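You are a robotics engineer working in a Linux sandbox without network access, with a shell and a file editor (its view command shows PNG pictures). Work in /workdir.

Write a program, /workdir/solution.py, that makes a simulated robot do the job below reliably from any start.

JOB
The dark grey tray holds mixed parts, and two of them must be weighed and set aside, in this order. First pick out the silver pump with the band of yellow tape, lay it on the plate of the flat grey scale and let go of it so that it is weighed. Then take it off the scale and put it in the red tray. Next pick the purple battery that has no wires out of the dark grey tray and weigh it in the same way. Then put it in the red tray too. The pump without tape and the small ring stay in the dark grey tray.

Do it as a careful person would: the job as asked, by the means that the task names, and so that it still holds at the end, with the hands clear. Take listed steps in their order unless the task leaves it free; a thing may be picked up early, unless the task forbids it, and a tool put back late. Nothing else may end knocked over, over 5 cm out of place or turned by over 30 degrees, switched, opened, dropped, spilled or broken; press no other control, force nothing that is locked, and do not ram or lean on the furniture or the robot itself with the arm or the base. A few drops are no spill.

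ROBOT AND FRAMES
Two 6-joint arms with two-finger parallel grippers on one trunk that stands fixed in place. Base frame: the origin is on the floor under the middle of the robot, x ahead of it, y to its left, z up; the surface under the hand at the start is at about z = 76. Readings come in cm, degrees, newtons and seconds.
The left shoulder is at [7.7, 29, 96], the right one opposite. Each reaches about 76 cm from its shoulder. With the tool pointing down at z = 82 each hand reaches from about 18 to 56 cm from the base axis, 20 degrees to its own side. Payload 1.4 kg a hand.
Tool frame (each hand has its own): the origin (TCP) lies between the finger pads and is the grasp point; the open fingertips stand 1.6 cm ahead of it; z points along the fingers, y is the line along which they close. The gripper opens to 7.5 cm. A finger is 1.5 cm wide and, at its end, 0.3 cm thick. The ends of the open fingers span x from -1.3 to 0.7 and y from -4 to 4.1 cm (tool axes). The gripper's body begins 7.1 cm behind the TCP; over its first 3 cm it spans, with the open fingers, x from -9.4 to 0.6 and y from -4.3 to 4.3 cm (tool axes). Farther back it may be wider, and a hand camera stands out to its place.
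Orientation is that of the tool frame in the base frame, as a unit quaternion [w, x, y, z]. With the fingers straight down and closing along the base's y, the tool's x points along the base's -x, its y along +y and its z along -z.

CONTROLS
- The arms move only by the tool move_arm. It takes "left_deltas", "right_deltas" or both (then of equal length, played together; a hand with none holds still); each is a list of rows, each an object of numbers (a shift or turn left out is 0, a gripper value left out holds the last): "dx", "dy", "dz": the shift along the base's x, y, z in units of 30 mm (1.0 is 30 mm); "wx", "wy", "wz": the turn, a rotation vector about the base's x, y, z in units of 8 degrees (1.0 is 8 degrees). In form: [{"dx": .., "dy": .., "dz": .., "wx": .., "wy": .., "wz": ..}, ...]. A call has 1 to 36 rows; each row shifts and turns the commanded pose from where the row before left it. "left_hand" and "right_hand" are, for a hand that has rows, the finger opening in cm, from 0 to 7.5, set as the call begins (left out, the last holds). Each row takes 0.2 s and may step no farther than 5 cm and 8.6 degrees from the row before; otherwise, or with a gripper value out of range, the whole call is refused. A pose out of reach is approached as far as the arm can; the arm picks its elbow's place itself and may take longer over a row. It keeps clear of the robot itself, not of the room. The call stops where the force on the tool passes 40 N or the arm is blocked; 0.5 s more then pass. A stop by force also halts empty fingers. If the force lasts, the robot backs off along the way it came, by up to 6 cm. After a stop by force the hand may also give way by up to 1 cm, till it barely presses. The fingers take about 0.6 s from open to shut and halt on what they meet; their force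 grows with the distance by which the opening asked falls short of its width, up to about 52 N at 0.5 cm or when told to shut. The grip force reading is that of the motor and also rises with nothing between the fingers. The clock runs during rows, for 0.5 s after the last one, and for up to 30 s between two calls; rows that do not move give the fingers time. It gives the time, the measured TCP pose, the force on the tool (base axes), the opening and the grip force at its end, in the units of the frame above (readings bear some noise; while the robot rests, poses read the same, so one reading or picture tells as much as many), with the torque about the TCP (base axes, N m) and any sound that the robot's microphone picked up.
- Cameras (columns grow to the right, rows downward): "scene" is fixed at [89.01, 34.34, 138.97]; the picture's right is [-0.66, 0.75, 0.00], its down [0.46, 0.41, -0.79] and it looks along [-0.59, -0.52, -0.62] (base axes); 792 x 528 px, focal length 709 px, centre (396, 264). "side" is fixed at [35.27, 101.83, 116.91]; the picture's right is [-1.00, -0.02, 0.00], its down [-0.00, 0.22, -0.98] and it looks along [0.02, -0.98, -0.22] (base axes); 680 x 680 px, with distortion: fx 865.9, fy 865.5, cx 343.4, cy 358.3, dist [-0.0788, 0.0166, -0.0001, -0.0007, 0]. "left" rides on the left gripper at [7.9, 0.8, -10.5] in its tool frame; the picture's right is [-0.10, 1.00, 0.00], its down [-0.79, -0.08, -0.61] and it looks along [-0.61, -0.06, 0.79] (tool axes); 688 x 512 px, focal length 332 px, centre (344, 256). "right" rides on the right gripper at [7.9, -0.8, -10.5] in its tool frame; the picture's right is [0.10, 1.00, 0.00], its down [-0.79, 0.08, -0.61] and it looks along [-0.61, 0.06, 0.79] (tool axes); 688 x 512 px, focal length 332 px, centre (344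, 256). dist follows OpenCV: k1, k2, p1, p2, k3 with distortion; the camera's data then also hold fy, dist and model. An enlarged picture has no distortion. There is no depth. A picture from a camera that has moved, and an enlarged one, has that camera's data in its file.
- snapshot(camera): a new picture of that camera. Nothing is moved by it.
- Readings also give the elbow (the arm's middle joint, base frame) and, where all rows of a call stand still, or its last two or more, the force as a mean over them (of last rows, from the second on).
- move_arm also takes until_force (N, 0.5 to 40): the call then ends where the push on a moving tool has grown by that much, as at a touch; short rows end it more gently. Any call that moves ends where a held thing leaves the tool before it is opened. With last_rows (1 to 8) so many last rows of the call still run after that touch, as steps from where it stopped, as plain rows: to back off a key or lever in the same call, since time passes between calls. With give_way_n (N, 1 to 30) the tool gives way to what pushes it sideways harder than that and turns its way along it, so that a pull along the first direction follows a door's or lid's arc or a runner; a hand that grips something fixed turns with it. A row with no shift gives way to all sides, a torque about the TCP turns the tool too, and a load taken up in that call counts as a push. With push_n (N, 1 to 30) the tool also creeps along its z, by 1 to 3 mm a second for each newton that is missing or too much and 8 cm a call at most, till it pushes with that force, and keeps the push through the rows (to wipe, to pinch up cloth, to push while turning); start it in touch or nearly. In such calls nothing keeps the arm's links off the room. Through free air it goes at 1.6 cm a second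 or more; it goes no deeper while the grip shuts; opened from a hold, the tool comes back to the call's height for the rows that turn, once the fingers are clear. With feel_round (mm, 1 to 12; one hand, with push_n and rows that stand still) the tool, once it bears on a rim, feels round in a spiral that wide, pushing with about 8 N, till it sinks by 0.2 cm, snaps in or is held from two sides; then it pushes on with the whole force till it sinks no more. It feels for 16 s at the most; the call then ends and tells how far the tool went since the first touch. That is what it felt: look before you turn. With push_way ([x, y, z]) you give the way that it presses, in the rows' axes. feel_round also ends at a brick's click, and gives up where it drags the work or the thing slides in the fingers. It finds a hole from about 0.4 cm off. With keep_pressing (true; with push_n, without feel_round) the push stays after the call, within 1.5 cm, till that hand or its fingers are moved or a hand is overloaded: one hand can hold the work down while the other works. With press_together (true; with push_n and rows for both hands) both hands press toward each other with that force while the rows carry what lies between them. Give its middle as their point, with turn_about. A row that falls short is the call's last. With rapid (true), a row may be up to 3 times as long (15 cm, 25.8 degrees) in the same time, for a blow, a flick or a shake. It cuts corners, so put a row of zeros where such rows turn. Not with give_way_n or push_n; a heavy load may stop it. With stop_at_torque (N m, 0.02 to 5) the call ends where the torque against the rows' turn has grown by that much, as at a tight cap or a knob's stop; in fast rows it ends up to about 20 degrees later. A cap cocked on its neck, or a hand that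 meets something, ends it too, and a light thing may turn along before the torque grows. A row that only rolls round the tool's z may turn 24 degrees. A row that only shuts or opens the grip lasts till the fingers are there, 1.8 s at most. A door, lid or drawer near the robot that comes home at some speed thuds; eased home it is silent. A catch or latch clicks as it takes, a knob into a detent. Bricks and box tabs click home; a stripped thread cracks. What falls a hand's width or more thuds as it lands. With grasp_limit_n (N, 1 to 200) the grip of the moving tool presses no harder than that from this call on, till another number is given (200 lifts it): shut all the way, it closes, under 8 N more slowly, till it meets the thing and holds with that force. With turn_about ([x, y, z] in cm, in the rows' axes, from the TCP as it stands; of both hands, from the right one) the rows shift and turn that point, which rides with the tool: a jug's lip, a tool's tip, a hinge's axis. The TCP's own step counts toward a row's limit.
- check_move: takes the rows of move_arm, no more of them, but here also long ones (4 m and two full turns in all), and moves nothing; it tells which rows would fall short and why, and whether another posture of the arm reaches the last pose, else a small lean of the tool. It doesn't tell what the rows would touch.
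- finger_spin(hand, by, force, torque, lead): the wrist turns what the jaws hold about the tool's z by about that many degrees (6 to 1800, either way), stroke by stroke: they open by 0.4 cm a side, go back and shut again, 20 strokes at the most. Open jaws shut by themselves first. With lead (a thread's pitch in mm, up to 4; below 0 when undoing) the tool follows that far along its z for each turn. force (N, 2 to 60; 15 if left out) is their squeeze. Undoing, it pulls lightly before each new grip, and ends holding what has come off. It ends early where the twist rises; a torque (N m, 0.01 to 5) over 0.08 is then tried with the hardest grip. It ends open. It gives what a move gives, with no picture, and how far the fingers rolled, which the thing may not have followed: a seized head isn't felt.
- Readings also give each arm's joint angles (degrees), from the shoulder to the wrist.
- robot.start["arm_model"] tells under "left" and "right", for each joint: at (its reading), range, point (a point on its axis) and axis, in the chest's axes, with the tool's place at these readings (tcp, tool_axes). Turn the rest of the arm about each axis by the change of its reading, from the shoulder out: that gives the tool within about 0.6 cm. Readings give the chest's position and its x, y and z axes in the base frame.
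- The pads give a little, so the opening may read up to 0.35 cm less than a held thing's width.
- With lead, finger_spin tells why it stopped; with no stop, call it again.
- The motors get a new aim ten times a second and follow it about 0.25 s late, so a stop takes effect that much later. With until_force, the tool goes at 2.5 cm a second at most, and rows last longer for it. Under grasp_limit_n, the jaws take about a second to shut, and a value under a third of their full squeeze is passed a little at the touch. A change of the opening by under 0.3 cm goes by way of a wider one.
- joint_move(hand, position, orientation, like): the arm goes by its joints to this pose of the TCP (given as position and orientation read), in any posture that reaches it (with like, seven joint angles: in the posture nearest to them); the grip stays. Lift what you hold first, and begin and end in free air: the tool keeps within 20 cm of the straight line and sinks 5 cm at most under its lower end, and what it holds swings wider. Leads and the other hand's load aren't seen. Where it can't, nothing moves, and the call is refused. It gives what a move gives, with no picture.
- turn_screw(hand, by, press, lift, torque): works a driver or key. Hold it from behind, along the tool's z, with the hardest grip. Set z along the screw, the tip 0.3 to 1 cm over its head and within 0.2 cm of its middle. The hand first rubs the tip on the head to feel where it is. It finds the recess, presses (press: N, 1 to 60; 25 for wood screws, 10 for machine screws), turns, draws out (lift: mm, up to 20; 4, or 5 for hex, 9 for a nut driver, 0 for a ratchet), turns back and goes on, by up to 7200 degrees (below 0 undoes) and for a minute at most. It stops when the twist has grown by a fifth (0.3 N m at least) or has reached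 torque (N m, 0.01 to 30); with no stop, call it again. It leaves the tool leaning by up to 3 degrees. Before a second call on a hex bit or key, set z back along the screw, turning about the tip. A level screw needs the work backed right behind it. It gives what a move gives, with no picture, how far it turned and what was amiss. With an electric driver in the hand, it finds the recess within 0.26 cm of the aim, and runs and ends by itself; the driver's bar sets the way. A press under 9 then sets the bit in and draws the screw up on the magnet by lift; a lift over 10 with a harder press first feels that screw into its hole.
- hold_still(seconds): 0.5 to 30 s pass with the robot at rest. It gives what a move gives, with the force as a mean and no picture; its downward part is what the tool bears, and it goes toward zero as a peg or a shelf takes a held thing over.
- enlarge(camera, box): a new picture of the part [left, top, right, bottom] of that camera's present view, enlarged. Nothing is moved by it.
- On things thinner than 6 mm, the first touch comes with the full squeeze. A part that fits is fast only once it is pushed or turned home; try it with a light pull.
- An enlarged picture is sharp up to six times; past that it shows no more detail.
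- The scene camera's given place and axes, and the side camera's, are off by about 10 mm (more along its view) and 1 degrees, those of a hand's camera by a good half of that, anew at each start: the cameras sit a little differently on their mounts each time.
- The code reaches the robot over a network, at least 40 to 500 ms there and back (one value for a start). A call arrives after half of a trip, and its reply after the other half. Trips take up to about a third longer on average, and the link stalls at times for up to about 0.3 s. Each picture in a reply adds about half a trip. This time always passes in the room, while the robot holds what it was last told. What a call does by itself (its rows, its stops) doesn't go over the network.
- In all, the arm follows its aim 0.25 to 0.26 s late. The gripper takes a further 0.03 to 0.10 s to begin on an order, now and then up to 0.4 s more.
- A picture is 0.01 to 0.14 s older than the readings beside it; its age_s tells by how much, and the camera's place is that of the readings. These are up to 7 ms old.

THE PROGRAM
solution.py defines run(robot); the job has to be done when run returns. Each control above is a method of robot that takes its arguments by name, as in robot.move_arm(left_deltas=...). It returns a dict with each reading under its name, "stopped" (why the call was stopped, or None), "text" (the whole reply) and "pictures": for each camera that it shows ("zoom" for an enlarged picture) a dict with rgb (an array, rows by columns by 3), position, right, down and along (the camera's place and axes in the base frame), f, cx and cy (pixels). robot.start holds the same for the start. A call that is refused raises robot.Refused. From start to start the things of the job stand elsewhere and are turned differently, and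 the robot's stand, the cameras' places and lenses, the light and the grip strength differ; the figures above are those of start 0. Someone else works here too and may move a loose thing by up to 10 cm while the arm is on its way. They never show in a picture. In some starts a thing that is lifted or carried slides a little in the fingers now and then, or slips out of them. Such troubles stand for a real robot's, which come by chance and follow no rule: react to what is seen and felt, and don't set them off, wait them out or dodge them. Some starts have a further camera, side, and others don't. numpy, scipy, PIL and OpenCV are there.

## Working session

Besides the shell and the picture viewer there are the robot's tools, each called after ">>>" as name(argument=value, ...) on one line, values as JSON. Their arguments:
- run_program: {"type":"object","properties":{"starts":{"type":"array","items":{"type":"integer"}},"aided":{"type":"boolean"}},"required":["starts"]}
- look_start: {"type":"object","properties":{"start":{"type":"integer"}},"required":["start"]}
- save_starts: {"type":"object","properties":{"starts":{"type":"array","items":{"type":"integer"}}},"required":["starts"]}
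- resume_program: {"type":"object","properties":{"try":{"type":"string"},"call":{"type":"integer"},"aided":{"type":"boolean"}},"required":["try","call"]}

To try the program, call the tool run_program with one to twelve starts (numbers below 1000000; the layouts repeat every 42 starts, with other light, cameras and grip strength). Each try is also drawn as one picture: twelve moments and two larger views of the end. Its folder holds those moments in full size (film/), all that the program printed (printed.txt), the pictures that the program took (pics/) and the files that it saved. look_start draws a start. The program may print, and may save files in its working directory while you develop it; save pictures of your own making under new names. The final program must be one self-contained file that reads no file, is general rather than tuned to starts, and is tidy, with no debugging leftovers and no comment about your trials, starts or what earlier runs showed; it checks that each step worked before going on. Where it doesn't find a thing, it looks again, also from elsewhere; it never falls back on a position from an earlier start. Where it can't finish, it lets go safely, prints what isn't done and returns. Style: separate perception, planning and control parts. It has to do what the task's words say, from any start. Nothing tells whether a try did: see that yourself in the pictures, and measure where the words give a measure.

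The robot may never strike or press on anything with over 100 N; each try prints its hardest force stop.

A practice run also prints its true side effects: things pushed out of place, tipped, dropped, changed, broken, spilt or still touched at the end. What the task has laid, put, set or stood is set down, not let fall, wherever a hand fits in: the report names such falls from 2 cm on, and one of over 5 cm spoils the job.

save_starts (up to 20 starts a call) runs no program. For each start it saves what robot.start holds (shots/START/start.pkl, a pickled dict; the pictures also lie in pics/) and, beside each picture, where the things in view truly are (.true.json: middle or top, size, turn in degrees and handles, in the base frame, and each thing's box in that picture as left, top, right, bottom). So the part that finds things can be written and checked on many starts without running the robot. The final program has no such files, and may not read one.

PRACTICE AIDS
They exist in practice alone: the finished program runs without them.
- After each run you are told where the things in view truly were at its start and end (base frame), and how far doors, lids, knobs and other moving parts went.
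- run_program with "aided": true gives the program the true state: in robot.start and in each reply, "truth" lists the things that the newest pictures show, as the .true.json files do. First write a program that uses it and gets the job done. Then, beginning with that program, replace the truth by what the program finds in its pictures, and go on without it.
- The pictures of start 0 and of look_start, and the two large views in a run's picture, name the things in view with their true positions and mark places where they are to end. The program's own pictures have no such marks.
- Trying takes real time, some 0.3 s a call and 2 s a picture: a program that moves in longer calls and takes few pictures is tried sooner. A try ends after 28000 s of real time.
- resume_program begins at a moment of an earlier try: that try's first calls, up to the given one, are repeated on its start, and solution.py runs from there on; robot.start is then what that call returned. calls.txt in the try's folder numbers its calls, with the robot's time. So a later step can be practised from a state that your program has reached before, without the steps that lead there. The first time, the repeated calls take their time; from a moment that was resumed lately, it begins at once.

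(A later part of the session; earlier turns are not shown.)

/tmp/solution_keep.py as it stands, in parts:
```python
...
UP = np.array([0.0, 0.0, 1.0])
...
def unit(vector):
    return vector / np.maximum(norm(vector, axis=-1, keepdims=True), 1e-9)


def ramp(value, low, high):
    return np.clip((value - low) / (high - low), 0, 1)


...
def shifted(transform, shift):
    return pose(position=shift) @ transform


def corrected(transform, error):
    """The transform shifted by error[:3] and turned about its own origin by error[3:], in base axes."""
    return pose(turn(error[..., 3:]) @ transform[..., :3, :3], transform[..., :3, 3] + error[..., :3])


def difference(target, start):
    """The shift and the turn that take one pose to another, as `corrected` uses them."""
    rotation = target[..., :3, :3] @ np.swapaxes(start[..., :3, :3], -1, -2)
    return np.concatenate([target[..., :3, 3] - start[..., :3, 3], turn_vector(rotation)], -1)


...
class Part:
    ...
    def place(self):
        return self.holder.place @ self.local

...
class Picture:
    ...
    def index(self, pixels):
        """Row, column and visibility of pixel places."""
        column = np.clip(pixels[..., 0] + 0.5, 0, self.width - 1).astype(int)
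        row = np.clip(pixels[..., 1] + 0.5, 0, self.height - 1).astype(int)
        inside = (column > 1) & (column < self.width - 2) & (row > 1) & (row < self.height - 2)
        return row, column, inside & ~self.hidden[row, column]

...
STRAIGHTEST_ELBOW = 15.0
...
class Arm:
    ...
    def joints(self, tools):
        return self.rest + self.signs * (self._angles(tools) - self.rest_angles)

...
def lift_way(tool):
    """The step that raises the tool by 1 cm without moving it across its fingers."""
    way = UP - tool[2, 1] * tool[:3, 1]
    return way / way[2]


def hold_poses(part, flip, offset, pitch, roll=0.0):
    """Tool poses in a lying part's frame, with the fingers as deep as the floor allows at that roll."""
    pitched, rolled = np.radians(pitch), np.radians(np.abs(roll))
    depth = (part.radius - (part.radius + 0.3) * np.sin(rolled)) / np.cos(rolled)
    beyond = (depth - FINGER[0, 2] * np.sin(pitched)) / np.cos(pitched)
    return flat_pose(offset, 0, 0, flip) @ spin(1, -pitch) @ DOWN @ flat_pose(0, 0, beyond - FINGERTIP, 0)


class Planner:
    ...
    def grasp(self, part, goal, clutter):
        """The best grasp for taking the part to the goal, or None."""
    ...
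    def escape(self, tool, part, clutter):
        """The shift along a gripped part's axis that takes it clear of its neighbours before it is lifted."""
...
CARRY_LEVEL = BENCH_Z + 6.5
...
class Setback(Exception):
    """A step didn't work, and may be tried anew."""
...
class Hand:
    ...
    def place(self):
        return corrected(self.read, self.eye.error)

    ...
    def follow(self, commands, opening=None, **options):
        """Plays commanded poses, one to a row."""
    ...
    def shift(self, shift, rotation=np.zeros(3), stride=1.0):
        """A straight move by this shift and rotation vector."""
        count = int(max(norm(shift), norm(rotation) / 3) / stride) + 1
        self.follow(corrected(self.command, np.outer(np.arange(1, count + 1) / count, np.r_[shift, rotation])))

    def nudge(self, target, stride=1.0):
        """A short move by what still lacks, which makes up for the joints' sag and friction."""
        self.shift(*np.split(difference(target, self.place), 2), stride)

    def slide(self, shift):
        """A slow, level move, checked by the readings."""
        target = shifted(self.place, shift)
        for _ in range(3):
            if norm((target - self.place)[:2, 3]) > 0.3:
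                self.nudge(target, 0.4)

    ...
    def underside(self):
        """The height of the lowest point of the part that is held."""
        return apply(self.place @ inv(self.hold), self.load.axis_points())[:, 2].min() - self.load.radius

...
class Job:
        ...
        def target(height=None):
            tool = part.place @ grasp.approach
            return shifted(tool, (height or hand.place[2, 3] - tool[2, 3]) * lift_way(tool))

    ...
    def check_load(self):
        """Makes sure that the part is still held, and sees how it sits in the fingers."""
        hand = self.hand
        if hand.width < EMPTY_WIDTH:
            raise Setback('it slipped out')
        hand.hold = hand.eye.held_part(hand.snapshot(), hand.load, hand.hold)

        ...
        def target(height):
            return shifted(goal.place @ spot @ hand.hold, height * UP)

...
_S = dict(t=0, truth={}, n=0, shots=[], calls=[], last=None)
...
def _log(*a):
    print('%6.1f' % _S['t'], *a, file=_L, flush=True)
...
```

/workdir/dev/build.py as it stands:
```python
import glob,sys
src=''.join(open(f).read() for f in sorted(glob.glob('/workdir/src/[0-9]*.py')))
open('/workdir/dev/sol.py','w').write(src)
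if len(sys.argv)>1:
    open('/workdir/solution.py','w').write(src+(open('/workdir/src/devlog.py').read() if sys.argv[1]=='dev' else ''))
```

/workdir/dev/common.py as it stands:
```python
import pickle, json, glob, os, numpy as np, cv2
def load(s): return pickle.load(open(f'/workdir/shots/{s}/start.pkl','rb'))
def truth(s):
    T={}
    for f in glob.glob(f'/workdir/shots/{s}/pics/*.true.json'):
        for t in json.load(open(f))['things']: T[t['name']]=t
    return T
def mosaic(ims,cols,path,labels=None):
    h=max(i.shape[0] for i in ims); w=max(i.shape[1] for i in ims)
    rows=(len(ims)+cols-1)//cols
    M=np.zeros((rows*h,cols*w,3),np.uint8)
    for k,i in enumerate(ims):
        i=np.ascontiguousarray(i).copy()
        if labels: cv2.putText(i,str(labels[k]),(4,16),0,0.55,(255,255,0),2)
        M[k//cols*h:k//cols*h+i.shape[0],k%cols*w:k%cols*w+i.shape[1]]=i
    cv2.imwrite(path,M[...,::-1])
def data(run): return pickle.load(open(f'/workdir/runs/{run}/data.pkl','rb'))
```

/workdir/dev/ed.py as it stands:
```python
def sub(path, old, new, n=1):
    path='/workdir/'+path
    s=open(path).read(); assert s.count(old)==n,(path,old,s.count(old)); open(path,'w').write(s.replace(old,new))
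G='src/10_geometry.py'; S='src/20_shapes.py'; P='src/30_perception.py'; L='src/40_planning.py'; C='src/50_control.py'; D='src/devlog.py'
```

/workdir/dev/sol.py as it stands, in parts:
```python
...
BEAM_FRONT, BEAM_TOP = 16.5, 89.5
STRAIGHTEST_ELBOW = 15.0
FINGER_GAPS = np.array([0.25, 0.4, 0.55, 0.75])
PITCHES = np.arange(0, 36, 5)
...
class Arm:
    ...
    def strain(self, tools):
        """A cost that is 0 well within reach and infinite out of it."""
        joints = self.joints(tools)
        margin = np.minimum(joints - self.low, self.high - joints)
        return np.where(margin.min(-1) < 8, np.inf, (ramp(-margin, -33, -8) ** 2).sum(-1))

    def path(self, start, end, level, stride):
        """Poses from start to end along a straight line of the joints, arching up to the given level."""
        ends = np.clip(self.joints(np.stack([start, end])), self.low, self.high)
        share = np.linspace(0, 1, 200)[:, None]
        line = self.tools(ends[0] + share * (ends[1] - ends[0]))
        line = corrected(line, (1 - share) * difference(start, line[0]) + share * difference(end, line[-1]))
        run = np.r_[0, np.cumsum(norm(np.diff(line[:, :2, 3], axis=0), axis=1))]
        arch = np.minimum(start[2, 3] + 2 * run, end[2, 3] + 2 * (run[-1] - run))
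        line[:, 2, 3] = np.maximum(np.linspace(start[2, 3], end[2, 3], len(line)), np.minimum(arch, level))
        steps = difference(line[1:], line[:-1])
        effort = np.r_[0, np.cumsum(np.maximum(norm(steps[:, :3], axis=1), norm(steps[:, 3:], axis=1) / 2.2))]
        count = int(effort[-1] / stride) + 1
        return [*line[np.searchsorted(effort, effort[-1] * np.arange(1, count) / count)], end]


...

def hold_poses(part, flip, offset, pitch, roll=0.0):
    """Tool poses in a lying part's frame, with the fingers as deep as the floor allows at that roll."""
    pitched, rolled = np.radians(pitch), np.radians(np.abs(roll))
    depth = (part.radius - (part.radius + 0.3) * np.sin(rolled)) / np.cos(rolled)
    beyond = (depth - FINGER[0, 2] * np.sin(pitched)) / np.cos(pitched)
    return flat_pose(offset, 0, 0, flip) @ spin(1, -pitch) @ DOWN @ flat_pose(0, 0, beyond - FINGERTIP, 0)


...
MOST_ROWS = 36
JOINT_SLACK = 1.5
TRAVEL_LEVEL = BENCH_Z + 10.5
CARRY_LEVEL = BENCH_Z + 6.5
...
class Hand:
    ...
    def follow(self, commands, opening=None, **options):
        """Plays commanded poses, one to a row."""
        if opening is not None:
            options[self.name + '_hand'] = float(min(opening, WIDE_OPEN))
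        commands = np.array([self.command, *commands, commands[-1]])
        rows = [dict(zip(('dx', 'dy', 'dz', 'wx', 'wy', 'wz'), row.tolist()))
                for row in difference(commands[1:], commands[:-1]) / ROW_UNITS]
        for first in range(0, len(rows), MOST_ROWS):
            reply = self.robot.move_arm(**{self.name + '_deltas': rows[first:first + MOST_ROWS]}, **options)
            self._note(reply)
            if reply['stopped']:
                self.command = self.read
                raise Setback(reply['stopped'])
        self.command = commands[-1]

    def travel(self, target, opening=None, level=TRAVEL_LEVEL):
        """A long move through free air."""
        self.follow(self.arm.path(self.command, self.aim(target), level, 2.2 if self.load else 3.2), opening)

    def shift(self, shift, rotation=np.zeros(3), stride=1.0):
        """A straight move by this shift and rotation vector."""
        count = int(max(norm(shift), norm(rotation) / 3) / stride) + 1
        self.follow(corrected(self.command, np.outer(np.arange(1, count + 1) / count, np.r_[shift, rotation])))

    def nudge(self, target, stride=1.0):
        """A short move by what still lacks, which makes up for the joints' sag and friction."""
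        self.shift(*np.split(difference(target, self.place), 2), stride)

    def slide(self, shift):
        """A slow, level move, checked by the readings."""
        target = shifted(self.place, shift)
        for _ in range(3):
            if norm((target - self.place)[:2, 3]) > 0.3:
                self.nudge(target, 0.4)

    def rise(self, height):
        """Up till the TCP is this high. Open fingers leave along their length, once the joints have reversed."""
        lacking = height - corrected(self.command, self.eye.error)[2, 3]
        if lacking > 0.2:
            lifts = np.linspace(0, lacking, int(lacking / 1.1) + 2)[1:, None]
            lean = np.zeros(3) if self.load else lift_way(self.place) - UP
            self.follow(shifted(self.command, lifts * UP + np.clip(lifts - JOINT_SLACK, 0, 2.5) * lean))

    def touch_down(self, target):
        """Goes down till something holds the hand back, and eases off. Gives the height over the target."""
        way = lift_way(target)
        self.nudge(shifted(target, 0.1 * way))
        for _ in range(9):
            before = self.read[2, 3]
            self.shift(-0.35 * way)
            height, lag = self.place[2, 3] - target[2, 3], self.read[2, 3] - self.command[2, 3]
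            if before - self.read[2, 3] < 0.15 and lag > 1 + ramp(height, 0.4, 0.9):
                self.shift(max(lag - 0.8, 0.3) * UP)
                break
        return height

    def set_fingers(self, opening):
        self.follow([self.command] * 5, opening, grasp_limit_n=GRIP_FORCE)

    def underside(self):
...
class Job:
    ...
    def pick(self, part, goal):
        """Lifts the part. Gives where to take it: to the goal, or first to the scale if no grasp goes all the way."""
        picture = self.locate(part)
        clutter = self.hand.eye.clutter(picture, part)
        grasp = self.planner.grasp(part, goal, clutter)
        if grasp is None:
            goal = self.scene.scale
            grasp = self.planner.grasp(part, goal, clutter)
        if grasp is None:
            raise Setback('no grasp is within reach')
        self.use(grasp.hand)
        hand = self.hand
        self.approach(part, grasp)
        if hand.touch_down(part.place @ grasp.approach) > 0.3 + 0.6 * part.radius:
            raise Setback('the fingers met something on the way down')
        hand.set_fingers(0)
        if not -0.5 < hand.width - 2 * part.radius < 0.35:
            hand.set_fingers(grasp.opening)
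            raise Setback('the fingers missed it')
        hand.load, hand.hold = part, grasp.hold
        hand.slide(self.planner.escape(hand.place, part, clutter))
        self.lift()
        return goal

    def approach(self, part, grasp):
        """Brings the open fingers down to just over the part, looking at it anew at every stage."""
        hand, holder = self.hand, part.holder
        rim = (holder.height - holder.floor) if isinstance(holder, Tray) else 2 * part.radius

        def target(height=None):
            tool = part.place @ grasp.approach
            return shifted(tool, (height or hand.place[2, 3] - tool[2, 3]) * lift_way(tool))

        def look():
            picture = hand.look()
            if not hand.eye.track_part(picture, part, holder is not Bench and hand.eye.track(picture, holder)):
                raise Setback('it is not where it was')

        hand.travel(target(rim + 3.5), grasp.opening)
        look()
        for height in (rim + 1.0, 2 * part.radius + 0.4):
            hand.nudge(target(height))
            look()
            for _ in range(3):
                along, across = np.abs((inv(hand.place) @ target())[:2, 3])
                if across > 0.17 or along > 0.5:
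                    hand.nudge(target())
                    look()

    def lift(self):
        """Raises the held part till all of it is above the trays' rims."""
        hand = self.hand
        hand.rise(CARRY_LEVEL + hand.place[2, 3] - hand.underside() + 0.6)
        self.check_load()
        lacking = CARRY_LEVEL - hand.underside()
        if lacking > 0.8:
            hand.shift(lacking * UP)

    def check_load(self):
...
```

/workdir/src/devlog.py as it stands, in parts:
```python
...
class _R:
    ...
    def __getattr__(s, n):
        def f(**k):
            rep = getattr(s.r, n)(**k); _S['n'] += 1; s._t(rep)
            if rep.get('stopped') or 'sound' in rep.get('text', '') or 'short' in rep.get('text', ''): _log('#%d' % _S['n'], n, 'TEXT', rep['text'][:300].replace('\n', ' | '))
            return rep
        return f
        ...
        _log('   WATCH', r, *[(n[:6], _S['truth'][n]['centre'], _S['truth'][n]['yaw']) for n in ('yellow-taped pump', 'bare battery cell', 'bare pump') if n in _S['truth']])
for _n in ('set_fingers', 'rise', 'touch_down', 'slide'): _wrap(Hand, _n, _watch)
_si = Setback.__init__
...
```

```bash
cd /workdir; rm -rf src_v2; cp -r src src_v2; cd dev; cat t5.py; cat > /tmp/e.py <<'EOF'
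from ed import *
sub(L,'STRAIGHTEST_ELBOW = 15.0\n','''STRAIGHTEST_ELBOW = 24.0
# A moving joint trails its command by at least its play, and rests off it by its sag.
JOINT_PLAY = np.array([0.18, 0.7, 0.42, 0.27, 0.22, 0.27])
JOINT_SAG = np.array([0.0, 0.2, -0.15, 0.15, 0.0, 0.0])
''')
sub(L,'''    def path(self, start''','''    def drawn_in(self, tools):
        """The poses, moved towards the base wherever they would stretch the arm too far."""
        for _ in range(12):
            far = self.joints(tools)[:, 2:3] < STRAIGHTEST_ELBOW
            tools = shifted(tools, 0.25 * far * unit((self.base - tools[:, :3, 3]) * [1, 1, 0]))
        return tools

    def taut(self, command, reading, step):
        """The command that takes up the joints' play for a step from the reading, without moving the tool yet."""
        commanded, here, there = self.joints(np.stack([command, reading, corrected(reading, step)]))
        way = np.sign(there - here)
        play = np.maximum(way * (here + way * JOINT_PLAY - JOINT_SAG - commanded), 0)
        taken_up = way * np.minimum(play, 2 * JOINT_PLAY) * ramp(np.abs(there - here), 0.04, 0.2)
        return corrected(command, difference(self.tools(commanded + taken_up), self.tools(commanded)))

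    def path(self, start''')
sub(L,'''def hold_poses(part, flip, offset, pitch, roll=0.0):
    """Tool poses in a lying part's frame, with the fingers as deep as the floor allows at that roll."""
    pitched, rolled = np.radians(pitch), np.radians(np.abs(roll))
    depth = (part.radius - (part.radius + 0.3) * np.sin(rolled)) / np.cos(rolled)
''','''def hold_poses(part, flip, offset, pitch, roll=0.0):
    """Tool poses in a lying part's frame, with the fingers as deep as they can go at that roll, clear of the floor."""
    pitched, rolled = np.radians(pitch), np.radians(np.abs(roll))
    depth = (0.4 * part.radius + 0.24 - (part.radius + 0.4) * np.sin(rolled)) / np.cos(rolled)
''')
sub(C,'JOINT_SLACK = 1.5\n','')
sub(C,'''        commands = np.array([self.command, *commands, commands[-1]])
''','''        commands = np.array([self.command, *self.arm.drawn_in(np.array([*commands, commands[-1]]))])
''')
sub(C,'''                raise Setback(reply['stopped'])
        self.command = commands[-1]
''','''                raise Setback(reply['stopped'])
            if 'out of reach' in reply['text']:
                self.command = self.read
                raise Setback('the arm fell short')
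        self.command = commands[-1]
''')
s=open('/workdir/'+C).read()
a=s.index('    def shift(self'); b=s.index('    def set_fingers')
s=s[:a]+'''    def nudge(self, target, stride=1.0):
        """A short, straight move by what still lacks, which makes up for the joints' sag and play."""
        change = difference(target, self.place)
        length = max(norm(change[:3]), norm(change[3:]) / 3)
        start = self.arm.taut(self.command, self.read, change / max(length, 1))
        self.follow(corrected(start, np.outer(np.linspace(0, 1, int(length / stride) + 2), change)))

    def creep(self, target, tolerance):
        """A slow, exact move."""
        for _ in range(4):
            self.nudge(target, 0.4)
            if norm((target - self.place)[:3, 3]) < tolerance:
                break

    def rise(self, height):
        """Up till the TCP is this high. Open fingers first leave along their length."""
        if not self.load and self.place[2, 3] < height - 3:
            self.nudge(shifted(self.place, 2 * lift_way(self.place)), 0.5)
        if self.place[2, 3] < height - 0.5:
            self.nudge(shifted(self.place, (height - self.place[2, 3]) * UP))

    def touch_down(self, target):
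        """Goes down till something holds the hand back, and eases off. Gives the height over the target."""
        self.nudge(shifted(target, 0.4 * UP))
        free = self.read[2, 3] - self.command[2, 3]
        for _ in range(9):
            before = self.read[2, 3]
            self.follow([shifted(self.command, -0.3 * UP)])
            height, pressed = self.place[2, 3] - target[2, 3], self.read[2, 3] - self.command[2, 3] - free
            if before - self.read[2, 3] < 0.12 and pressed > 0.4 + ramp(height, 0.4, 0.9):
                self.follow([shifted(self.command, pressed * UP)])
                break
        return height

'''+s[b:]
open('/workdir/'+C,'w').write(s)
sub(C,'''        if hand.touch_down(part.place @ grasp.approach) > 0.3 + 0.6 * part.radius:
            raise Setback('the fingers met something on the way down')
''','''        hand.nudge(part.place @ grasp.approach, 0.4)
        if hand.place[2, 3] - (part.place @ grasp.approach)[2, 3] > 0.1:
            hand.nudge(part.place @ grasp.approach, 0.4)
''')
sub(C,'''        hand.slide(self.planner.escape(hand.place, part, clutter))
''','''        gripped, escape = hand.place, self.planner.escape(hand.place, part, clutter)
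        hand.creep(shifted(gripped, 0.5 * UP), 0.25)
        hand.creep(shifted(gripped, escape + 1.1 * UP), 0.35)
''')
sub(C,'for height in (rim + 1.0, 2 * part.radius + 0.4):','for height in (rim + 0.8, 1.8 * part.radius + 0.3, 0.7):')
sub(C,'if across > 0.17 or along > 0.5:','if across > 0.13 or along > 0.4:')
sub(C,'''        hand.rise(CARRY_LEVEL + hand.place[2, 3] - hand.underside() + 0.6)
        self.check_load()
        lacking = CARRY_LEVEL - hand.underside()
        if lacking > 0.8:
            hand.shift(lacking * UP)
''','''        hand.rise(CARRY_LEVEL + hand.place[2, 3] - hand.underside())
        self.check_load()
        hand.rise(CARRY_LEVEL + hand.place[2, 3] - hand.underside())
''')
sub(D,"""if rep.get('stopped') or 'sound' in rep.get('text', '') or 'short' in rep.get('text', ''): _log('#%d' % _S['n'], n, 'TEXT', rep['text'][:300].replace('\\n', ' | '))""",
"""odd = [l for l in rep.get('text', '').split('\\n') if not l.startswith(('t:', 'left_', 'right_', 'chest', 'left joints', 'right joints', 'truth')) and n != 'snapshot' and len(l) < 400]
            if odd: _log('#%d' % _S['n'], n, 'TEXT', odd)""")
sub(D,"('set_fingers', 'rise', 'touch_down', 'slide')","('set_fingers', 'rise', 'touch_down', 'creep')")
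EOF
python3 /tmp/e.py; python3 build.py dev; python3 t5.py 0 30 2>&1 | cut -c1-220
```

```text
from common import *; from sol import *; import sol,time,sys,types
np.set_printoptions(precision=0,suppress=True,linewidth=220)
def ori(T):
    R = T[:3, :3] @ DOWN[:3, :3]; y, r, p = Rotation.from_matrix(R).as_euler('ZXY', degrees=True); return '[%.1f %.1f y%.0f r%.0f p%.0f]' % (*T[:2, 3], y, r, -p)
for s in range(int(sys.argv[1]),int(sys.argv[2])):
    S=load(s); T=truth(s); J=Job(types.SimpleNamespace(start=S)); sc=J.scene
    for n,f in (('pump tray',sc.source),('bench scale',sc.scale),('reject tray',sc.target)): f.place=flat_pose(*T[n]['centre'][:2],76,T[n]['yaw']+90)
    print(s,*[f.place[:2,3] for f in sc.fixtures],T['reject tray']['yaw']+90)
    for n,p in zip(('yellow-taped pump','bare battery cell'),sc.parts):
        p.holder=sc.source; p.local=inv(sc.source.place)@flat_pose(*T[n]['centre'],T[n]['yaw'])@flat_pose(-1.29 if p.nozzle else 0,0,0,0)
    cl=np.vstack([grid(np.arange(-4.9,1.2,.1),[1.4,3.8]),grid(np.arange(1.2,4.1,.1),[2.1,3.1]),[5.6,4.1]+1.35*np.c_[np.cos(np.arange(60)),np.sin(np.arange(60))]])
    for p in sc.parts:
        out='   '
        for goal in (sc.scale,sc.target):
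            t0=time.time(); g=J.planner.grasp(p,goal,cl if p.holder is sc.source else cl[:0])
            if g is None: out+=' NONE'; break
            h=g.hand; h.hold=g.hold; h.read=p.place@g.approach; sp=J.planner.laying(h,p,goal); W=goal.place@sp@g.hold
            out+='%s %s o%.1f e%.0f -> %s (%.1f %.1f) e%.0f %.0fs | '%(h.name[0],ori(g.approach),g.opening,h.arm.joints(h.read)[2],ori(W),*sp[:2,3],h.arm.joints(W)[2],time.time()-t0)
            p.holder,p.local=goal,levelled(sp,goal.floor+p.radius)
        print(out,flush=True)
0 [45. 12.] [53. -5.] [ 53. -26.] 248.0
   l [-0.3 0.1 y0 r-10 p25] o3.9 e112 -> [53.3 -1.3 y-0 r-8 p25] (0.6 3.6) e56 1s | r [-0.2 0.0 y-0 r0 p25] o3.9 e53 -> [54.0 -27.5 y68 r0 p25] (1.2 1.2) e77 0s | 
   l [-0.5 -0.3 y-0 r10 p25] o2.4 e93 -> [51.0 -3.3 y-90 r8 p25] (-1.8 1.2) e56 1s | r [0.4 -0.1 y180 r-5 p20] o2.9 e64 -> [51.5 -24.1 y68 r0 p20] (-1.2 -2.4) e83 0s | 
1 [45.  7.] [ 53. -10.] [ 50. -41.] 140.0
   r [-0.3 0.1 y0 r-5 p25] o3.5 e63 -> [53.4 -11.4 y45 r-0 p25] (0.6 -1.2) e77 1s | r [-0.1 0.0 y-0 r0 p15] o3.9 e58 -> [48.5 -41.0 y-40 r0 p15] (1.2 1.2) e90 0s | 
   r [0.5 -0.4 y180 r-15 p20] o2.4 e57 -> [53.3 -11.5 y45 r0 p20] (0.6 -1.2) e69 1s | r [0.3 -0.0 y180 r0 p15] o2.9 e58 -> [53.5 -40.4 y-40 r0 p15] (-2.4 -2.4) e71 0s | 
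2 [40. 17.] [48.  0.] [ 28. -16.] 91.0
   l [-0.2 0.1 y-0 r-5 p15] o3.5 e117 -> [48.5 2.5 y-30 r0 p15] (0.6 2.4) e61 1s | l [-0.1 0.0 y-0 r0 p15] o3.9 e61 -> [26.9 -15.2 y-89 r0 p15] (1.2 1.2) e66 0s | 
   l [-0.3 -0.3 y-0 r10 p15] o2.4 e108 -> [48.4 1.4 y-45 r0 p15] (0.6 1.2) e58 1s | l [-0.3 0.0 y-0 r0 p15] o2.9 e58 -> [30.5 -13.8 y-89 r0 p15] (2.4 -2.4) e63 0s | 
3 [50. 12.] [58. -5.] [ 50. -29.] 244.0
   r [-0.4 -0.1 y-0 r5 p30] o3.5 e49 -> [58.3 -8.7 y15 r0 p30] (0.6 -3.6) e64 1s | r [-0.2 0.0 y-0 r0 p25] o3.9 e51 -> [49.9 -31.2 y64 r0 p25] (1.2 1.2) e92 0s | 
   l [-0.2 -0.4 y-0 r15 p30] o2.4 e85 -> [57.1 -3.5 y15 r-16 p30] (-0.6 1.2) e49 1s | r [-1.0 -0.1 y-0 r5 p25] o2.9 e52 -> [48.0 -27.1 y64 r0 p25] (-2.4 -2.4) e100 0s | 
4 [45.  7.] [ 53. -10.] [ 56. -30.] 231.0
   r [-0.3 0.1 y0 r-5 p25] o3.5 e63 -> [53.4 -11.4 y45 r-0 p25] (0.6 -1.2) e77 1s | r [-0.2 0.0 y-0 r0 p20] o3.9 e68 -> [56.0 -31.6 y51 r0 p20] (1.2 1.2) e68 0s | 
   r [0.5 -0.4 y180 r-15 p20] o2.4 e57 -> [53.3 -11.5 y45 r0 p20] (0.6 -1.2) e69 1s | r [0.3 -0.0 y180 r0 p15] o2.9 e58 -> [53.1 -29.4 y51 r-0 p15] (1.2 -2.4) e76 0s | 
5 [50. 12.] [58. -5.] [ 57. -29.] 151.0
   r [-0.4 -0.1 y-0 r5 p30] o3.5 e49 -> [58.3 -8.7 y15 r0 p30] (0.6 -3.6) e64 1s | r [-0.2 0.0 y-0 r0 p25] o3.9 e51 -> [55.0 -29.4 y-29 r0 p25] (1.2 1.2) e85 0s | 
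   l [-0.2 -0.4 y-0 r15 p30] o2.4 e85 -> [57.1 -3.5 y15 r-16 p30] (-0.6 1.2) e49 1s | r [-1.0 -0.1 y-0 r5 p25] o2.9 e52 -> [57.1 -26.4 y-29 r0 p25] (-0.0 -2.4) e75 0s | 
6 [45. 17.] [53.  0.] [ 58. -18.] 23.0
   l [-0.3 0.1 y0 r-10 p25] o3.9 e118 -> [53.2 -1.2 y15 r-8 p25] (0.6 -1.2) e54 1s | r [-0.2 0.0 y-0 r0 p25] o3.9 e57 -> [55.9 -18.0 y23 r0 p25] (-1.2 1.2) e78 0s | 
   l [-0.5 -0.3 y-0 r10 p25] o2.4 e97 -> [53.1 -1.0 y-0 r-8 p25] (0.6 -1.2) e58 1s | r [-0.5 0.0 y-0 r0 p25] o2.9 e54 -> [56.0 -21.8 y23 r0 p25] (-2.4 -2.4) e81 0s | 
7 [27. 37.] [44. 30.] [42.  2.] -88.0
   l [0.5 0.0 y-0 r-5 p-0] o3.5 e138 -> [45.8 30.5 y90 r0 p-0] (0.6 -1.2) e96 1s | l [-0.0 0.0 y-0 r0 p5] o3.9 e97 -> [40.4 3.4 y-88 r0 p5] (-1.2 -1.2) e79 0s | 
   l [-0.1 -0.3 y0 r10 p5] o2.4 e141 -> [44.9 30.9 y-45 r0 p5] (0.6 0.0) e95 1s | l [-0.2 0.0 y-0 r0 p10] o2.9 e100 -> [43.9 4.9 y-88 r0 p10] (-2.4 2.4) e77 0s | 
8 [50.  7.] [ 58. -10.] [ 58. -38.] 5.0
   r [-0.4 0.1 y0 r-5 p30] o3.5 e53 -> [58.4 -11.4 y45 r0 p30] (0.6 -1.2) e65 1s | r [-0.2 0.0 y-0 r0 p25] o3.9 e53 -> [56.7 -37.1 y5 r0 p25] (-1.2 1.2) e79 0s | 
   r [0.7 -0.4 y180 r-15 p30] o2.4 e47 -> [58.1 -11.7 y45 r0 p30] (0.6 -1.2) e66 1s | r [0.5 -0.0 y180 r0 p25] o2.9 e54 -> [59.1 -40.5 y5 r0 p25] (1.2 -2.4) e65 0s | 
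9 [45. 17.] [53.  0.] [ 49. -21.] 231.0
   l [-0.3 0.1 y0 r-10 p25] o3.9 e118 -> [53.2 -1.2 y15 r-8 p25] (0.6 -1.2) e53 1s | r [-0.2 0.0 y-0 r0 p25] o3.9 e57 -> [48.7 -23.2 y51 r0 p25] (1.2 1.2) e102 0s | 
   l [-0.5 -0.3 y-0 r10 p25] o2.4 e97 -> [53.1 -1.0 y-0 r-8 p25] (0.6 -1.2) e57 1s | r [-0.5 0.0 y-0 r0 p25] o2.9 e54 -> [46.5 -20.1 y51 r0 p25] (-0.0 -2.4) e107 0s | 
10 [45.  7.] [ 53. -10.] [ 38. -35.] -31.0
   r [-0.3 0.1 y0 r-5 p25] o3.5 e63 -> [53.4 -11.4 y45 r-0 p25] (0.6 -1.2) e77 1s | r [-0.1 0.0 y-0 r0 p15] o3.9 e58 -> [37.2 -33.6 y-31 r-0 p15] (-1.2 1.2) e127 0s | 
   r [0.5 -0.4 y180 r-15 p20] o2.4 e57 -> [53.3 -11.5 y45 r0 p20] (0.6 -1.2) e69 1s | r [0.3 -0.0 y180 r0 p15] o2.9 e58 -> [37.3 -37.8 y-31 r0 p15] (1.2 -2.4) e125 0s | 
11 [50. 12.] [58. -5.] [ 39. -28.] -65.0
   r [-0.4 -0.1 y-0 r5 p30] o3.5 e49 -> [58.3 -7.6 y30 r0 p30] (0.6 -2.4) e61 1s | r [-0.7 0.0 y-0 r0 p25] o3.9 e51 -> [38.9 -25.3 y-65 r0 p25] (-1.2 1.2) e122 0s | 
   l [-0.2 -0.4 y-0 r15 p30] o2.4 e85 -> [57.1 -3.5 y15 r-16 p30] (-0.6 1.2) e49 1s | r [-1.0 -0.1 y-0 r5 p25] o2.9 e52 -> [35.0 -25.5 y-65 r0 p25] (-2.4 -2.4) e131 0s | 
12 [27. 37.] [44. 30.] [45.  4.] 4.0
   l [0.5 0.0 y-0 r-5 p-0] o3.5 e138 -> [45.8 30.5 y90 r0 p-0] (0.6 -1.2) e96 1s | l [-0.1 0.0 y-0 r0 p10] o3.9 e97 -> [43.9 4.7 y4 r0 p10] (-1.2 1.2) e76 0s | 
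   l [-0.1 -0.3 y0 r10 p5] o2.4 e141 -> [44.9 30.9 y-45 r0 p5] (0.6 0.0) e95 1s | l [-0.2 0.0 y-0 r0 p10] o2.9 e100 -> [42.9 1.0 y4 r0 p10] (-2.4 -2.4) e70 0s | 
13 [50. 12.] [58. -5.] [ 50. -27.] 76.0
   r [-0.4 -0.1 y-0 r5 p30] o3.5 e49 -> [58.3 -7.6 y30 r0 p30] (0.6 -2.4) e61 1s | r [-0.7 0.0 y-0 r0 p25] o3.9 e51 -> [48.2 -28.6 y76 r0 p25] (-1.2 1.2) e95 0s | 
   l [-0.2 -0.4 y-0 r15 p30] o2.4 e85 -> [57.1 -3.5 y15 r-16 p30] (-0.6 1.2) e49 1s | r [-1.0 -0.1 y-0 r5 p25] o2.9 e52 -> [52.2 -27.4 y76 r0 p25] (1.2 -2.4) e81 0s | 
14 [40.  7.] [ 48. -10.] [ 41. -29.] 76.0
   r [-0.2 0.1 y-0 r-5 p20] o3.5 e72 -> [48.4 -11.4 y45 r0 p20] (0.6 -1.2) e88 1s | r [-0.1 0.0 y-0 r0 p10] o3.9 e71 -> [39.4 -29.9 y76 r0 p10] (-1.2 1.2) e117 0s | 
   r [0.3 -0.3 y180 r-10 p15] o2.4 e60 -> [48.5 -10.3 y75 r0 p15] (0.6 0.0) e75 1s | r [0.3 -0.0 y180 r0 p15] o2.9 e75 -> [42.6 -32.1 y76 r0 p15] (-2.4 -2.4) e109 0s | 
15 [45. 12.] [53. -5.] [ 44. -24.] 47.0
   l [-0.3 0.1 y0 r-10 p25] o3.9 e112 -> [53.3 -1.3 y-0 r-8 p25] (0.6 3.6) e56 1s | r [-0.2 0.0 y-0 r0 p25] o3.9 e53 -> [42.1 -24.7 y47 r0 p25] (-1.2 1.2) e122 0s | 
   l [-0.5 -0.3 y-0 r10 p25] o2.4 e93 -> [51.0 -3.3 y-90 r8 p25] (-1.8 1.2) e56 1s | r [0.4 -0.1 y180 r-5 p20] o2.9 e64 -> [43.9 -28.2 y47 r0 p20] (-2.4 -2.4) e113 0s | 
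16 [50. 17.] [58.  0.] [ 61. -22.] 207.0
   l [-0.3 0.1 y0 r-10 p25] o3.9 e104 -> [58.2 1.2 y30 r-16 p25] (0.6 1.2) e49 1s | r [-0.3 0.0 y-0 r0 p35] o3.9 e50 -> [60.1 -23.3 y27 r0 p35] (1.2 1.2) e80 0s | 
   l [-0.5 -0.3 y-0 r10 p25] o2.4 e79 -> [56.8 3.6 y15 r-8 p25] (-0.6 3.6) e50 1s | r [-1.2 -0.2 y-0 r10 p30] o2.9 e46 -> [59.9 -19.3 y27 r0 p30] (-1.2 -2.4) e71 0s | 
17 [45.  7.] [ 53. -10.] [ 43. -37.] 103.0
   r [-0.3 0.1 y0 r-5 p25] o3.5 e63 -> [53.4 -11.4 y45 r-0 p25] (0.6 -1.2) e77 1s | r [-0.2 0.0 y-0 r0 p20] o3.9 e68 -> [41.9 -36.1 y-77 r0 p20] (1.2 1.2) e113 0s | 
   r [0.5 -0.4 y180 r-15 p20] o2.4 e57 -> [53.3 -11.5 y45 r0 p20] (0.6 -1.2) e69 1s | r [0.3 -0.0 y180 r0 p15] o2.9 e58 -> [45.7 -36.4 y-77 r0 p15] (-0.0 -2.4) e99 0s | 
18 [45.  7.] [ 53. -10.] [ 48. -40.] 35.0
   r [-0.3 0.1 y0 r-5 p25] o3.5 e63 -> [53.4 -11.4 y45 r-0 p25] (0.6 -1.2) e77 1s | r [-0.1 0.0 y-0 r0 p15] o3.9 e58 -> [46.0 -40.0 y35 r0 p15] (-1.2 1.2) e97 0s | 
   r [0.5 -0.4 y180 r-15 p20] o2.4 e57 -> [53.3 -11.5 y45 r0 p20] (0.6 -1.2) e69 1s | r [0.3 -0.0 y180 r0 p15] o2.9 e58 -> [48.0 -43.0 y35 r0 p15] (-1.2 -2.4) e88 0s | 
19 [45. 22.] [53.  5.] [ 41. -24.] 168.0
   l [-0.3 0.1 y-0 r-10 p20] o3.9 e115 -> [52.1 1.4 y30 r-8 p20] (-0.6 -3.6) e57 1s | r [-0.2 0.0 y-0 r0 p25] o3.9 e56 -> [39.1 -24.7 y-12 r0 p25] (1.2 1.2) e132 0s | 
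   l [-0.3 -0.3 y-0 r10 p15] o2.4 e97 -> [51.1 2.9 y-105 r8 p15] (-1.8 -2.4) e60 1s | r [0.5 -0.1 y180 r-5 p25] o2.9 e58 -> [40.8 -21.3 y-12 r0 p25] (0.0 -2.4) e126 0s | 
20 [45. 17.] [53.  0.] [ 49. -28.] 120.0
   l [-0.3 0.1 y0 r-10 p25] o3.9 e118 -> [53.2 -1.2 y15 r-8 p25] (0.6 -1.2) e54 1s | r [-0.2 0.0 y-0 r0 p25] o3.9 e57 -> [46.8 -27.0 y-60 r0 p25] (1.2 1.2) e102 0s | 
   l [-0.5 -0.3 y-0 r10 p25] o2.4 e97 -> [53.1 -2.2 y-0 r-8 p25] (0.6 -2.4) e53 1s | r [-0.5 0.0 y-0 r0 p25] o2.9 e58 -> [51.6 -28.1 y-60 r0 p25] (-2.4 -2.4) e87 0s | 
21 [50. 12.] [58. -5.] [ 60. -31.] 136.0
   r [-0.4 -0.1 y-0 r5 p30] o3.5 e49 -> [58.3 -8.7 y15 r0 p30] (0.6 -3.6) e64 1s | r [-0.2 0.0 y-0 r0 p25] o3.9 e51 -> [58.0 -31.0 y-44 r0 p25] (1.2 1.2) e68 0s | 
   l [-0.2 -0.4 y-0 r15 p30] o2.4 e85 -> [57.1 -3.5 y15 r-16 p30] (-0.6 1.2) e49 1s | r [-1.0 -0.1 y-0 r5 p25] o2.9 e52 -> [59.1 -27.0 y-44 r0 p25] (2.4 -2.4) e60 0s | 
22 [40. 12.] [48. -5.] [ 39. -36.] -24.0
   r [-0.3 0.1 y0 r-5 p25] o3.5 e57 -> [48.4 -6.4 y45 r-0 p25] (0.6 -1.2) e88 1s | r [-0.1 0.0 y-0 r0 p15] o3.9 e70 -> [38.5 -34.5 y-24 r0 p15] (-1.2 1.2) e124 0s | 
   l [-0.3 -0.3 y-0 r10 p15] o2.4 e103 -> [47.3 -3.5 y-105 r8 p15] (-0.6 1.2) e58 1s | r [0.3 -0.0 y180 r0 p15] o2.9 e68 -> [35.8 -37.2 y-24 r0 p15] (-2.4 -2.4) e130 0s | 
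23 [45.  7.] [ 53. -10.] [ 42. -39.] 154.0
   r [-0.3 0.1 y0 r-5 p25] o3.5 e63 -> [53.4 -11.4 y45 r-0 p25] (0.6 -1.2) e77 1s | r [-0.1 0.0 y-0 r0 p15] o3.9 e58 -> [40.7 -39.5 y-26 r0 p15] (1.2 1.2) e115 0s | 
   r [0.5 -0.4 y180 r-15 p20] o2.4 e57 -> [53.3 -11.5 y45 r0 p20] (0.6 -1.2) e69 1s | r [0.3 -0.0 y180 r0 p15] o2.9 e58 -> [42.1 -36.2 y-26 r0 p15] (1.2 -2.4) e113 0s | 
24 [50. 12.] [58. -5.] [ 54. -33.] 82.0
   r [-0.4 -0.1 y-0 r5 p30] o3.5 e49 -> [58.3 -8.7 y15 r0 p30] (0.6 -3.6) e64 1s | r [-0.2 0.0 y-0 r0 p25] o3.9 e51 -> [55.2 -35.0 y67 r0 p25] (-1.2 -1.2) e66 0s | 
   l [-0.2 -0.4 y-0 r15 p30] o2.4 e85 -> [57.1 -3.5 y15 r-16 p30] (-0.6 1.2) e49 1s | r [-1.0 -0.1 y-0 r5 p25] o2.9 e52 -> [52.1 -31.7 y82 r0 p25] (2.4 2.4) e76 0s | 
25 [50.  7.] [ 58. -10.] [ 49. -39.] -67.0
   r [-0.4 0.1 y0 r-5 p30] o3.5 e53 -> [58.4 -11.4 y45 r0 p30] (0.6 -1.2) e65 1s | r [-0.2 0.0 y-0 r0 p25] o3.9 e53 -> [49.2 -37.0 y-67 r0 p25] (-1.2 1.2) e95 0s | 
   r [0.7 -0.4 y180 r-15 p30] o2.4 e47 -> [58.1 -11.7 y45 r0 p30] (0.6 -1.2) e66 1s | r [0.5 -0.0 y180 r0 p25] o2.9 e54 -> [45.8 -38.2 y-67 r0 p25] (-1.2 -2.4) e106 0s | 
26 [50.  7.] [ 58. -10.] [ 37. -34.] -27.0
   r [-0.4 0.1 y0 r-5 p30] o3.5 e53 -> [58.4 -11.4 y45 r0 p30] (0.6 -1.2) e65 1s | r [-0.2 0.0 y-0 r0 p25] o3.9 e53 -> [36.6 -31.9 y-27 r0 p25] (-1.2 1.2) e139 0s | 
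   r [0.7 -0.4 y180 r-15 p30] o2.4 e47 -> [58.1 -11.7 y45 r0 p30] (0.6 -1.2) e66 1s | r [0.5 -0.0 y180 r0 p25] o2.9 e54 -> [35.8 -35.5 y-27 r0 p25] (0.0 -2.4) e141 0s | 
27 [50. 12.] [58. -5.] [ 41. -30.] -41.0
   r [-0.4 -0.1 y-0 r5 p30] o3.5 e49 -> [58.3 -8.7 y15 r0 p30] (0.6 -3.6) e64 1s | r [-0.2 0.0 y-0 r0 p25] o3.9 e51 -> [40.7 -28.5 y-41 r0 p25] (-1.2 1.2) e125 0s | 
   l [-0.2 -0.4 y-0 r15 p30] o2.4 e85 -> [57.1 -3.5 y15 r-16 p30] (-0.6 1.2) e49 1s | r [-1.0 -0.1 y-0 r5 p25] o2.9 e52 -> [36.9 -29.9 y-41 r0 p25] (-2.4 -2.4) e136 0s | 
28 [45. 12.] [53. -5.] [ 47. -25.] 222.0
   l [-0.3 0.1 y0 r-10 p25] o3.9 e112 -> [53.3 -1.3 y-0 r-8 p25] (0.6 3.6) e56 1s | r [-0.2 0.0 y-0 r0 p25] o3.9 e53 -> [46.6 -26.9 y42 r0 p25] (1.2 1.2) e110 0s | 
   l [-0.5 -0.3 y-0 r10 p25] o2.4 e93 -> [51.0 -3.3 y-90 r8 p25] (-1.8 1.2) e56 1s | r [0.4 -0.1 y180 r-5 p20] o2.9 e64 -> [46.8 -21.9 y42 r0 p20] (-2.4 -2.4) e103 0s | 
29 [50. 12.] [58. -5.] [ 49. -26.] 215.0
   r [-0.4 -0.1 y-0 r5 p30] o3.5 e49 -> [58.3 -7.6 y30 r0 p30] (0.6 -2.4) e61 1s | r [-0.7 0.0 y-0 r0 p25] o3.9 e51 -> [48.0 -28.1 y35 r0 p25] (1.2 1.2) e107 0s | 
   l [-0.2 -0.4 y-0 r15 p30] o2.4 e85 -> [57.1 -3.5 y15 r-16 p30] (-0.6 1.2) e49 2s | r [-1.0 -0.1 y-0 r5 p25] o2.9 e52 -> [48.7 -23.2 y35 r0 p25] (-2.4 -2.4) e105 0s | Traceback (most recent call last):
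  File "/tmp/e.py", line 1, in <module>
    from ed import *
ModuleNotFoundError: No module named 'ed'
```

```bash
cd /workdir/dev; PYTHONPATH=. python3 /tmp/e.py; python3 build.py dev; sed -i 's/for s in range(int(sys.argv\[1\]),int(sys.argv\[2\])):/for s in map(int,sys.argv[1:]):/' t5.py; python3 t5.py 0 3 8 16 19 2>&1 | cut -c1-220
```

```text
0 [45. 12.] [53. -5.] [ 53. -26.] 248.0
   r [-0.6 0.1 y-0 r0 p30] o3.4 e59 -> [53.2 -6.6 y45 r0 p30] (0.6 -1.2) e79 1s | r [-0.4 0.1 y-0 r-5 p20] o3.9 e63 -> [51.7 -26.7 y68 r0 p20] (1.2 -1.2) e82 0s | 
   r [0.8 -0.4 y180 r-15 p30] o2.4 e54 -> [52.2 -7.0 y75 r0 p30] (-0.6 -1.2) e73 2s | r [0.5 -0.0 y180 r0 p25] o2.9 e66 -> [54.5 -29.3 y68 r0 p25] (2.4 2.4) e74 0s | 
3 [50. 12.] [58. -5.] [ 50. -29.] 244.0
   r [-1.1 -0.0 y-0 r5 p30] o3.4 e52 -> [56.4 -9.2 y30 r0 p30] (-0.6 -3.6) e72 1s | r [-0.5 0.0 y-0 r0 p25] o3.9 e59 -> [49.9 -31.4 y64 r0 p25] (1.2 1.2) e92 0s | 
   l [-0.3 -0.3 y-0 r10 p30] o2.4 e77 -> [57.1 -0.0 y-0 r-8 p30] (-0.6 4.8) e50 1s | r [-0.8 -0.2 y-0 r10 p30] o2.9 e57 -> [48.1 -26.9 y64 r0 p30] (-2.4 -2.4) e103 0s | 
8 [50.  7.] [ 58. -10.] [ 58. -38.] 5.0
   r [-1.1 0.1 y0 r-5 p30] o3.9 e55 -> [57.6 -13.0 y30 r0 p30] (0.6 -2.4) e73 1s | r [-0.5 0.0 y-0 r0 p25] o3.9 e59 -> [56.4 -37.1 y5 r0 p25] (-1.2 1.2) e79 0s | 
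   r [1.3 -0.4 y180 r-15 p30] o2.4 e50 -> [57.4 -13.1 y30 r0 p30] (0.6 -2.4) e74 1s | r [0.5 -0.0 y180 r0 p25] o2.9 e60 -> [55.5 -40.8 y5 r0 p25] (-2.4 -2.4) e80 0s | 
16 [50. 17.] [58.  0.] [ 61. -22.] 207.0
   l [-0.6 0.1 y0 r-5 p30] o3.9 e109 -> [57.9 0.1 y15 r-16 p30] (0.6 0.0) e57 1s | r [-1.2 -0.2 y-0 r10 p30] o3.9 e51 -> [59.3 -23.7 y27 r0 p30] (1.2 1.2) e75 0s | 
   l [-0.6 -0.3 y-0 r10 p25] o2.4 e79 -> [56.7 1.2 y30 r-16 p25] (-0.6 1.2) e57 1s | r [-1.7 0.0 y-0 r0 p30] o2.9 e52 -> [60.5 -19.0 y27 r0 p30] (-2.4 -2.4) e68 0s | 
19 [45. 22.] [53.  5.] [ 41. -24.] 168.0
   l [-0.5 0.1 y0 r-5 p25] o3.9 e121 -> [51.9 1.3 y30 r-8 p25] (-0.6 -3.6) e63 1s | r [-1.0 0.0 y-0 r0 p25] o3.9 e60 -> [38.4 -24.5 y-12 r0 p25] (1.2 1.2) e133 0s | 
   l [-0.5 -0.3 y-0 r10 p20] o2.4 e98 -> [51.9 1.3 y30 r-8 p20] (-0.6 -3.6) e58 2s | r [-0.5 0.0 y-0 r0 p25] o2.9 e58 -> [43.1 -21.8 y-12 r0 p25] (-2.4 -2.4) e120 0s | 
```

```bash
cd /workdir/dev; python3 - <<'EOF'
from ed import *
sub(L,'ramp(-margin, -33, -8)','ramp(-margin, -28, -8)')
EOF
python3 build.py dev; cat bp.py
```

```text
from rp import *
import sys
for run in sys.argv[1:]:
    last=None; prev=None; out=run
    for c in calls(run):
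        T=c[4]
        if 'bare pump' not in T: continue
        k=(tuple(T['bare pump']['centre'][:2]),T['bare pump']['yaw'],tuple(T['pump tray']['centre'][:2]),T['pump tray']['yaw'])
        if k!=last: out+='\n   after #%s by #%d %s'%(prev,c[3],k)
        if T['bare pump'] is not (seen if prev else None): prev=c[3]
        seen=T['bare pump']; last=k
    print(out)
```

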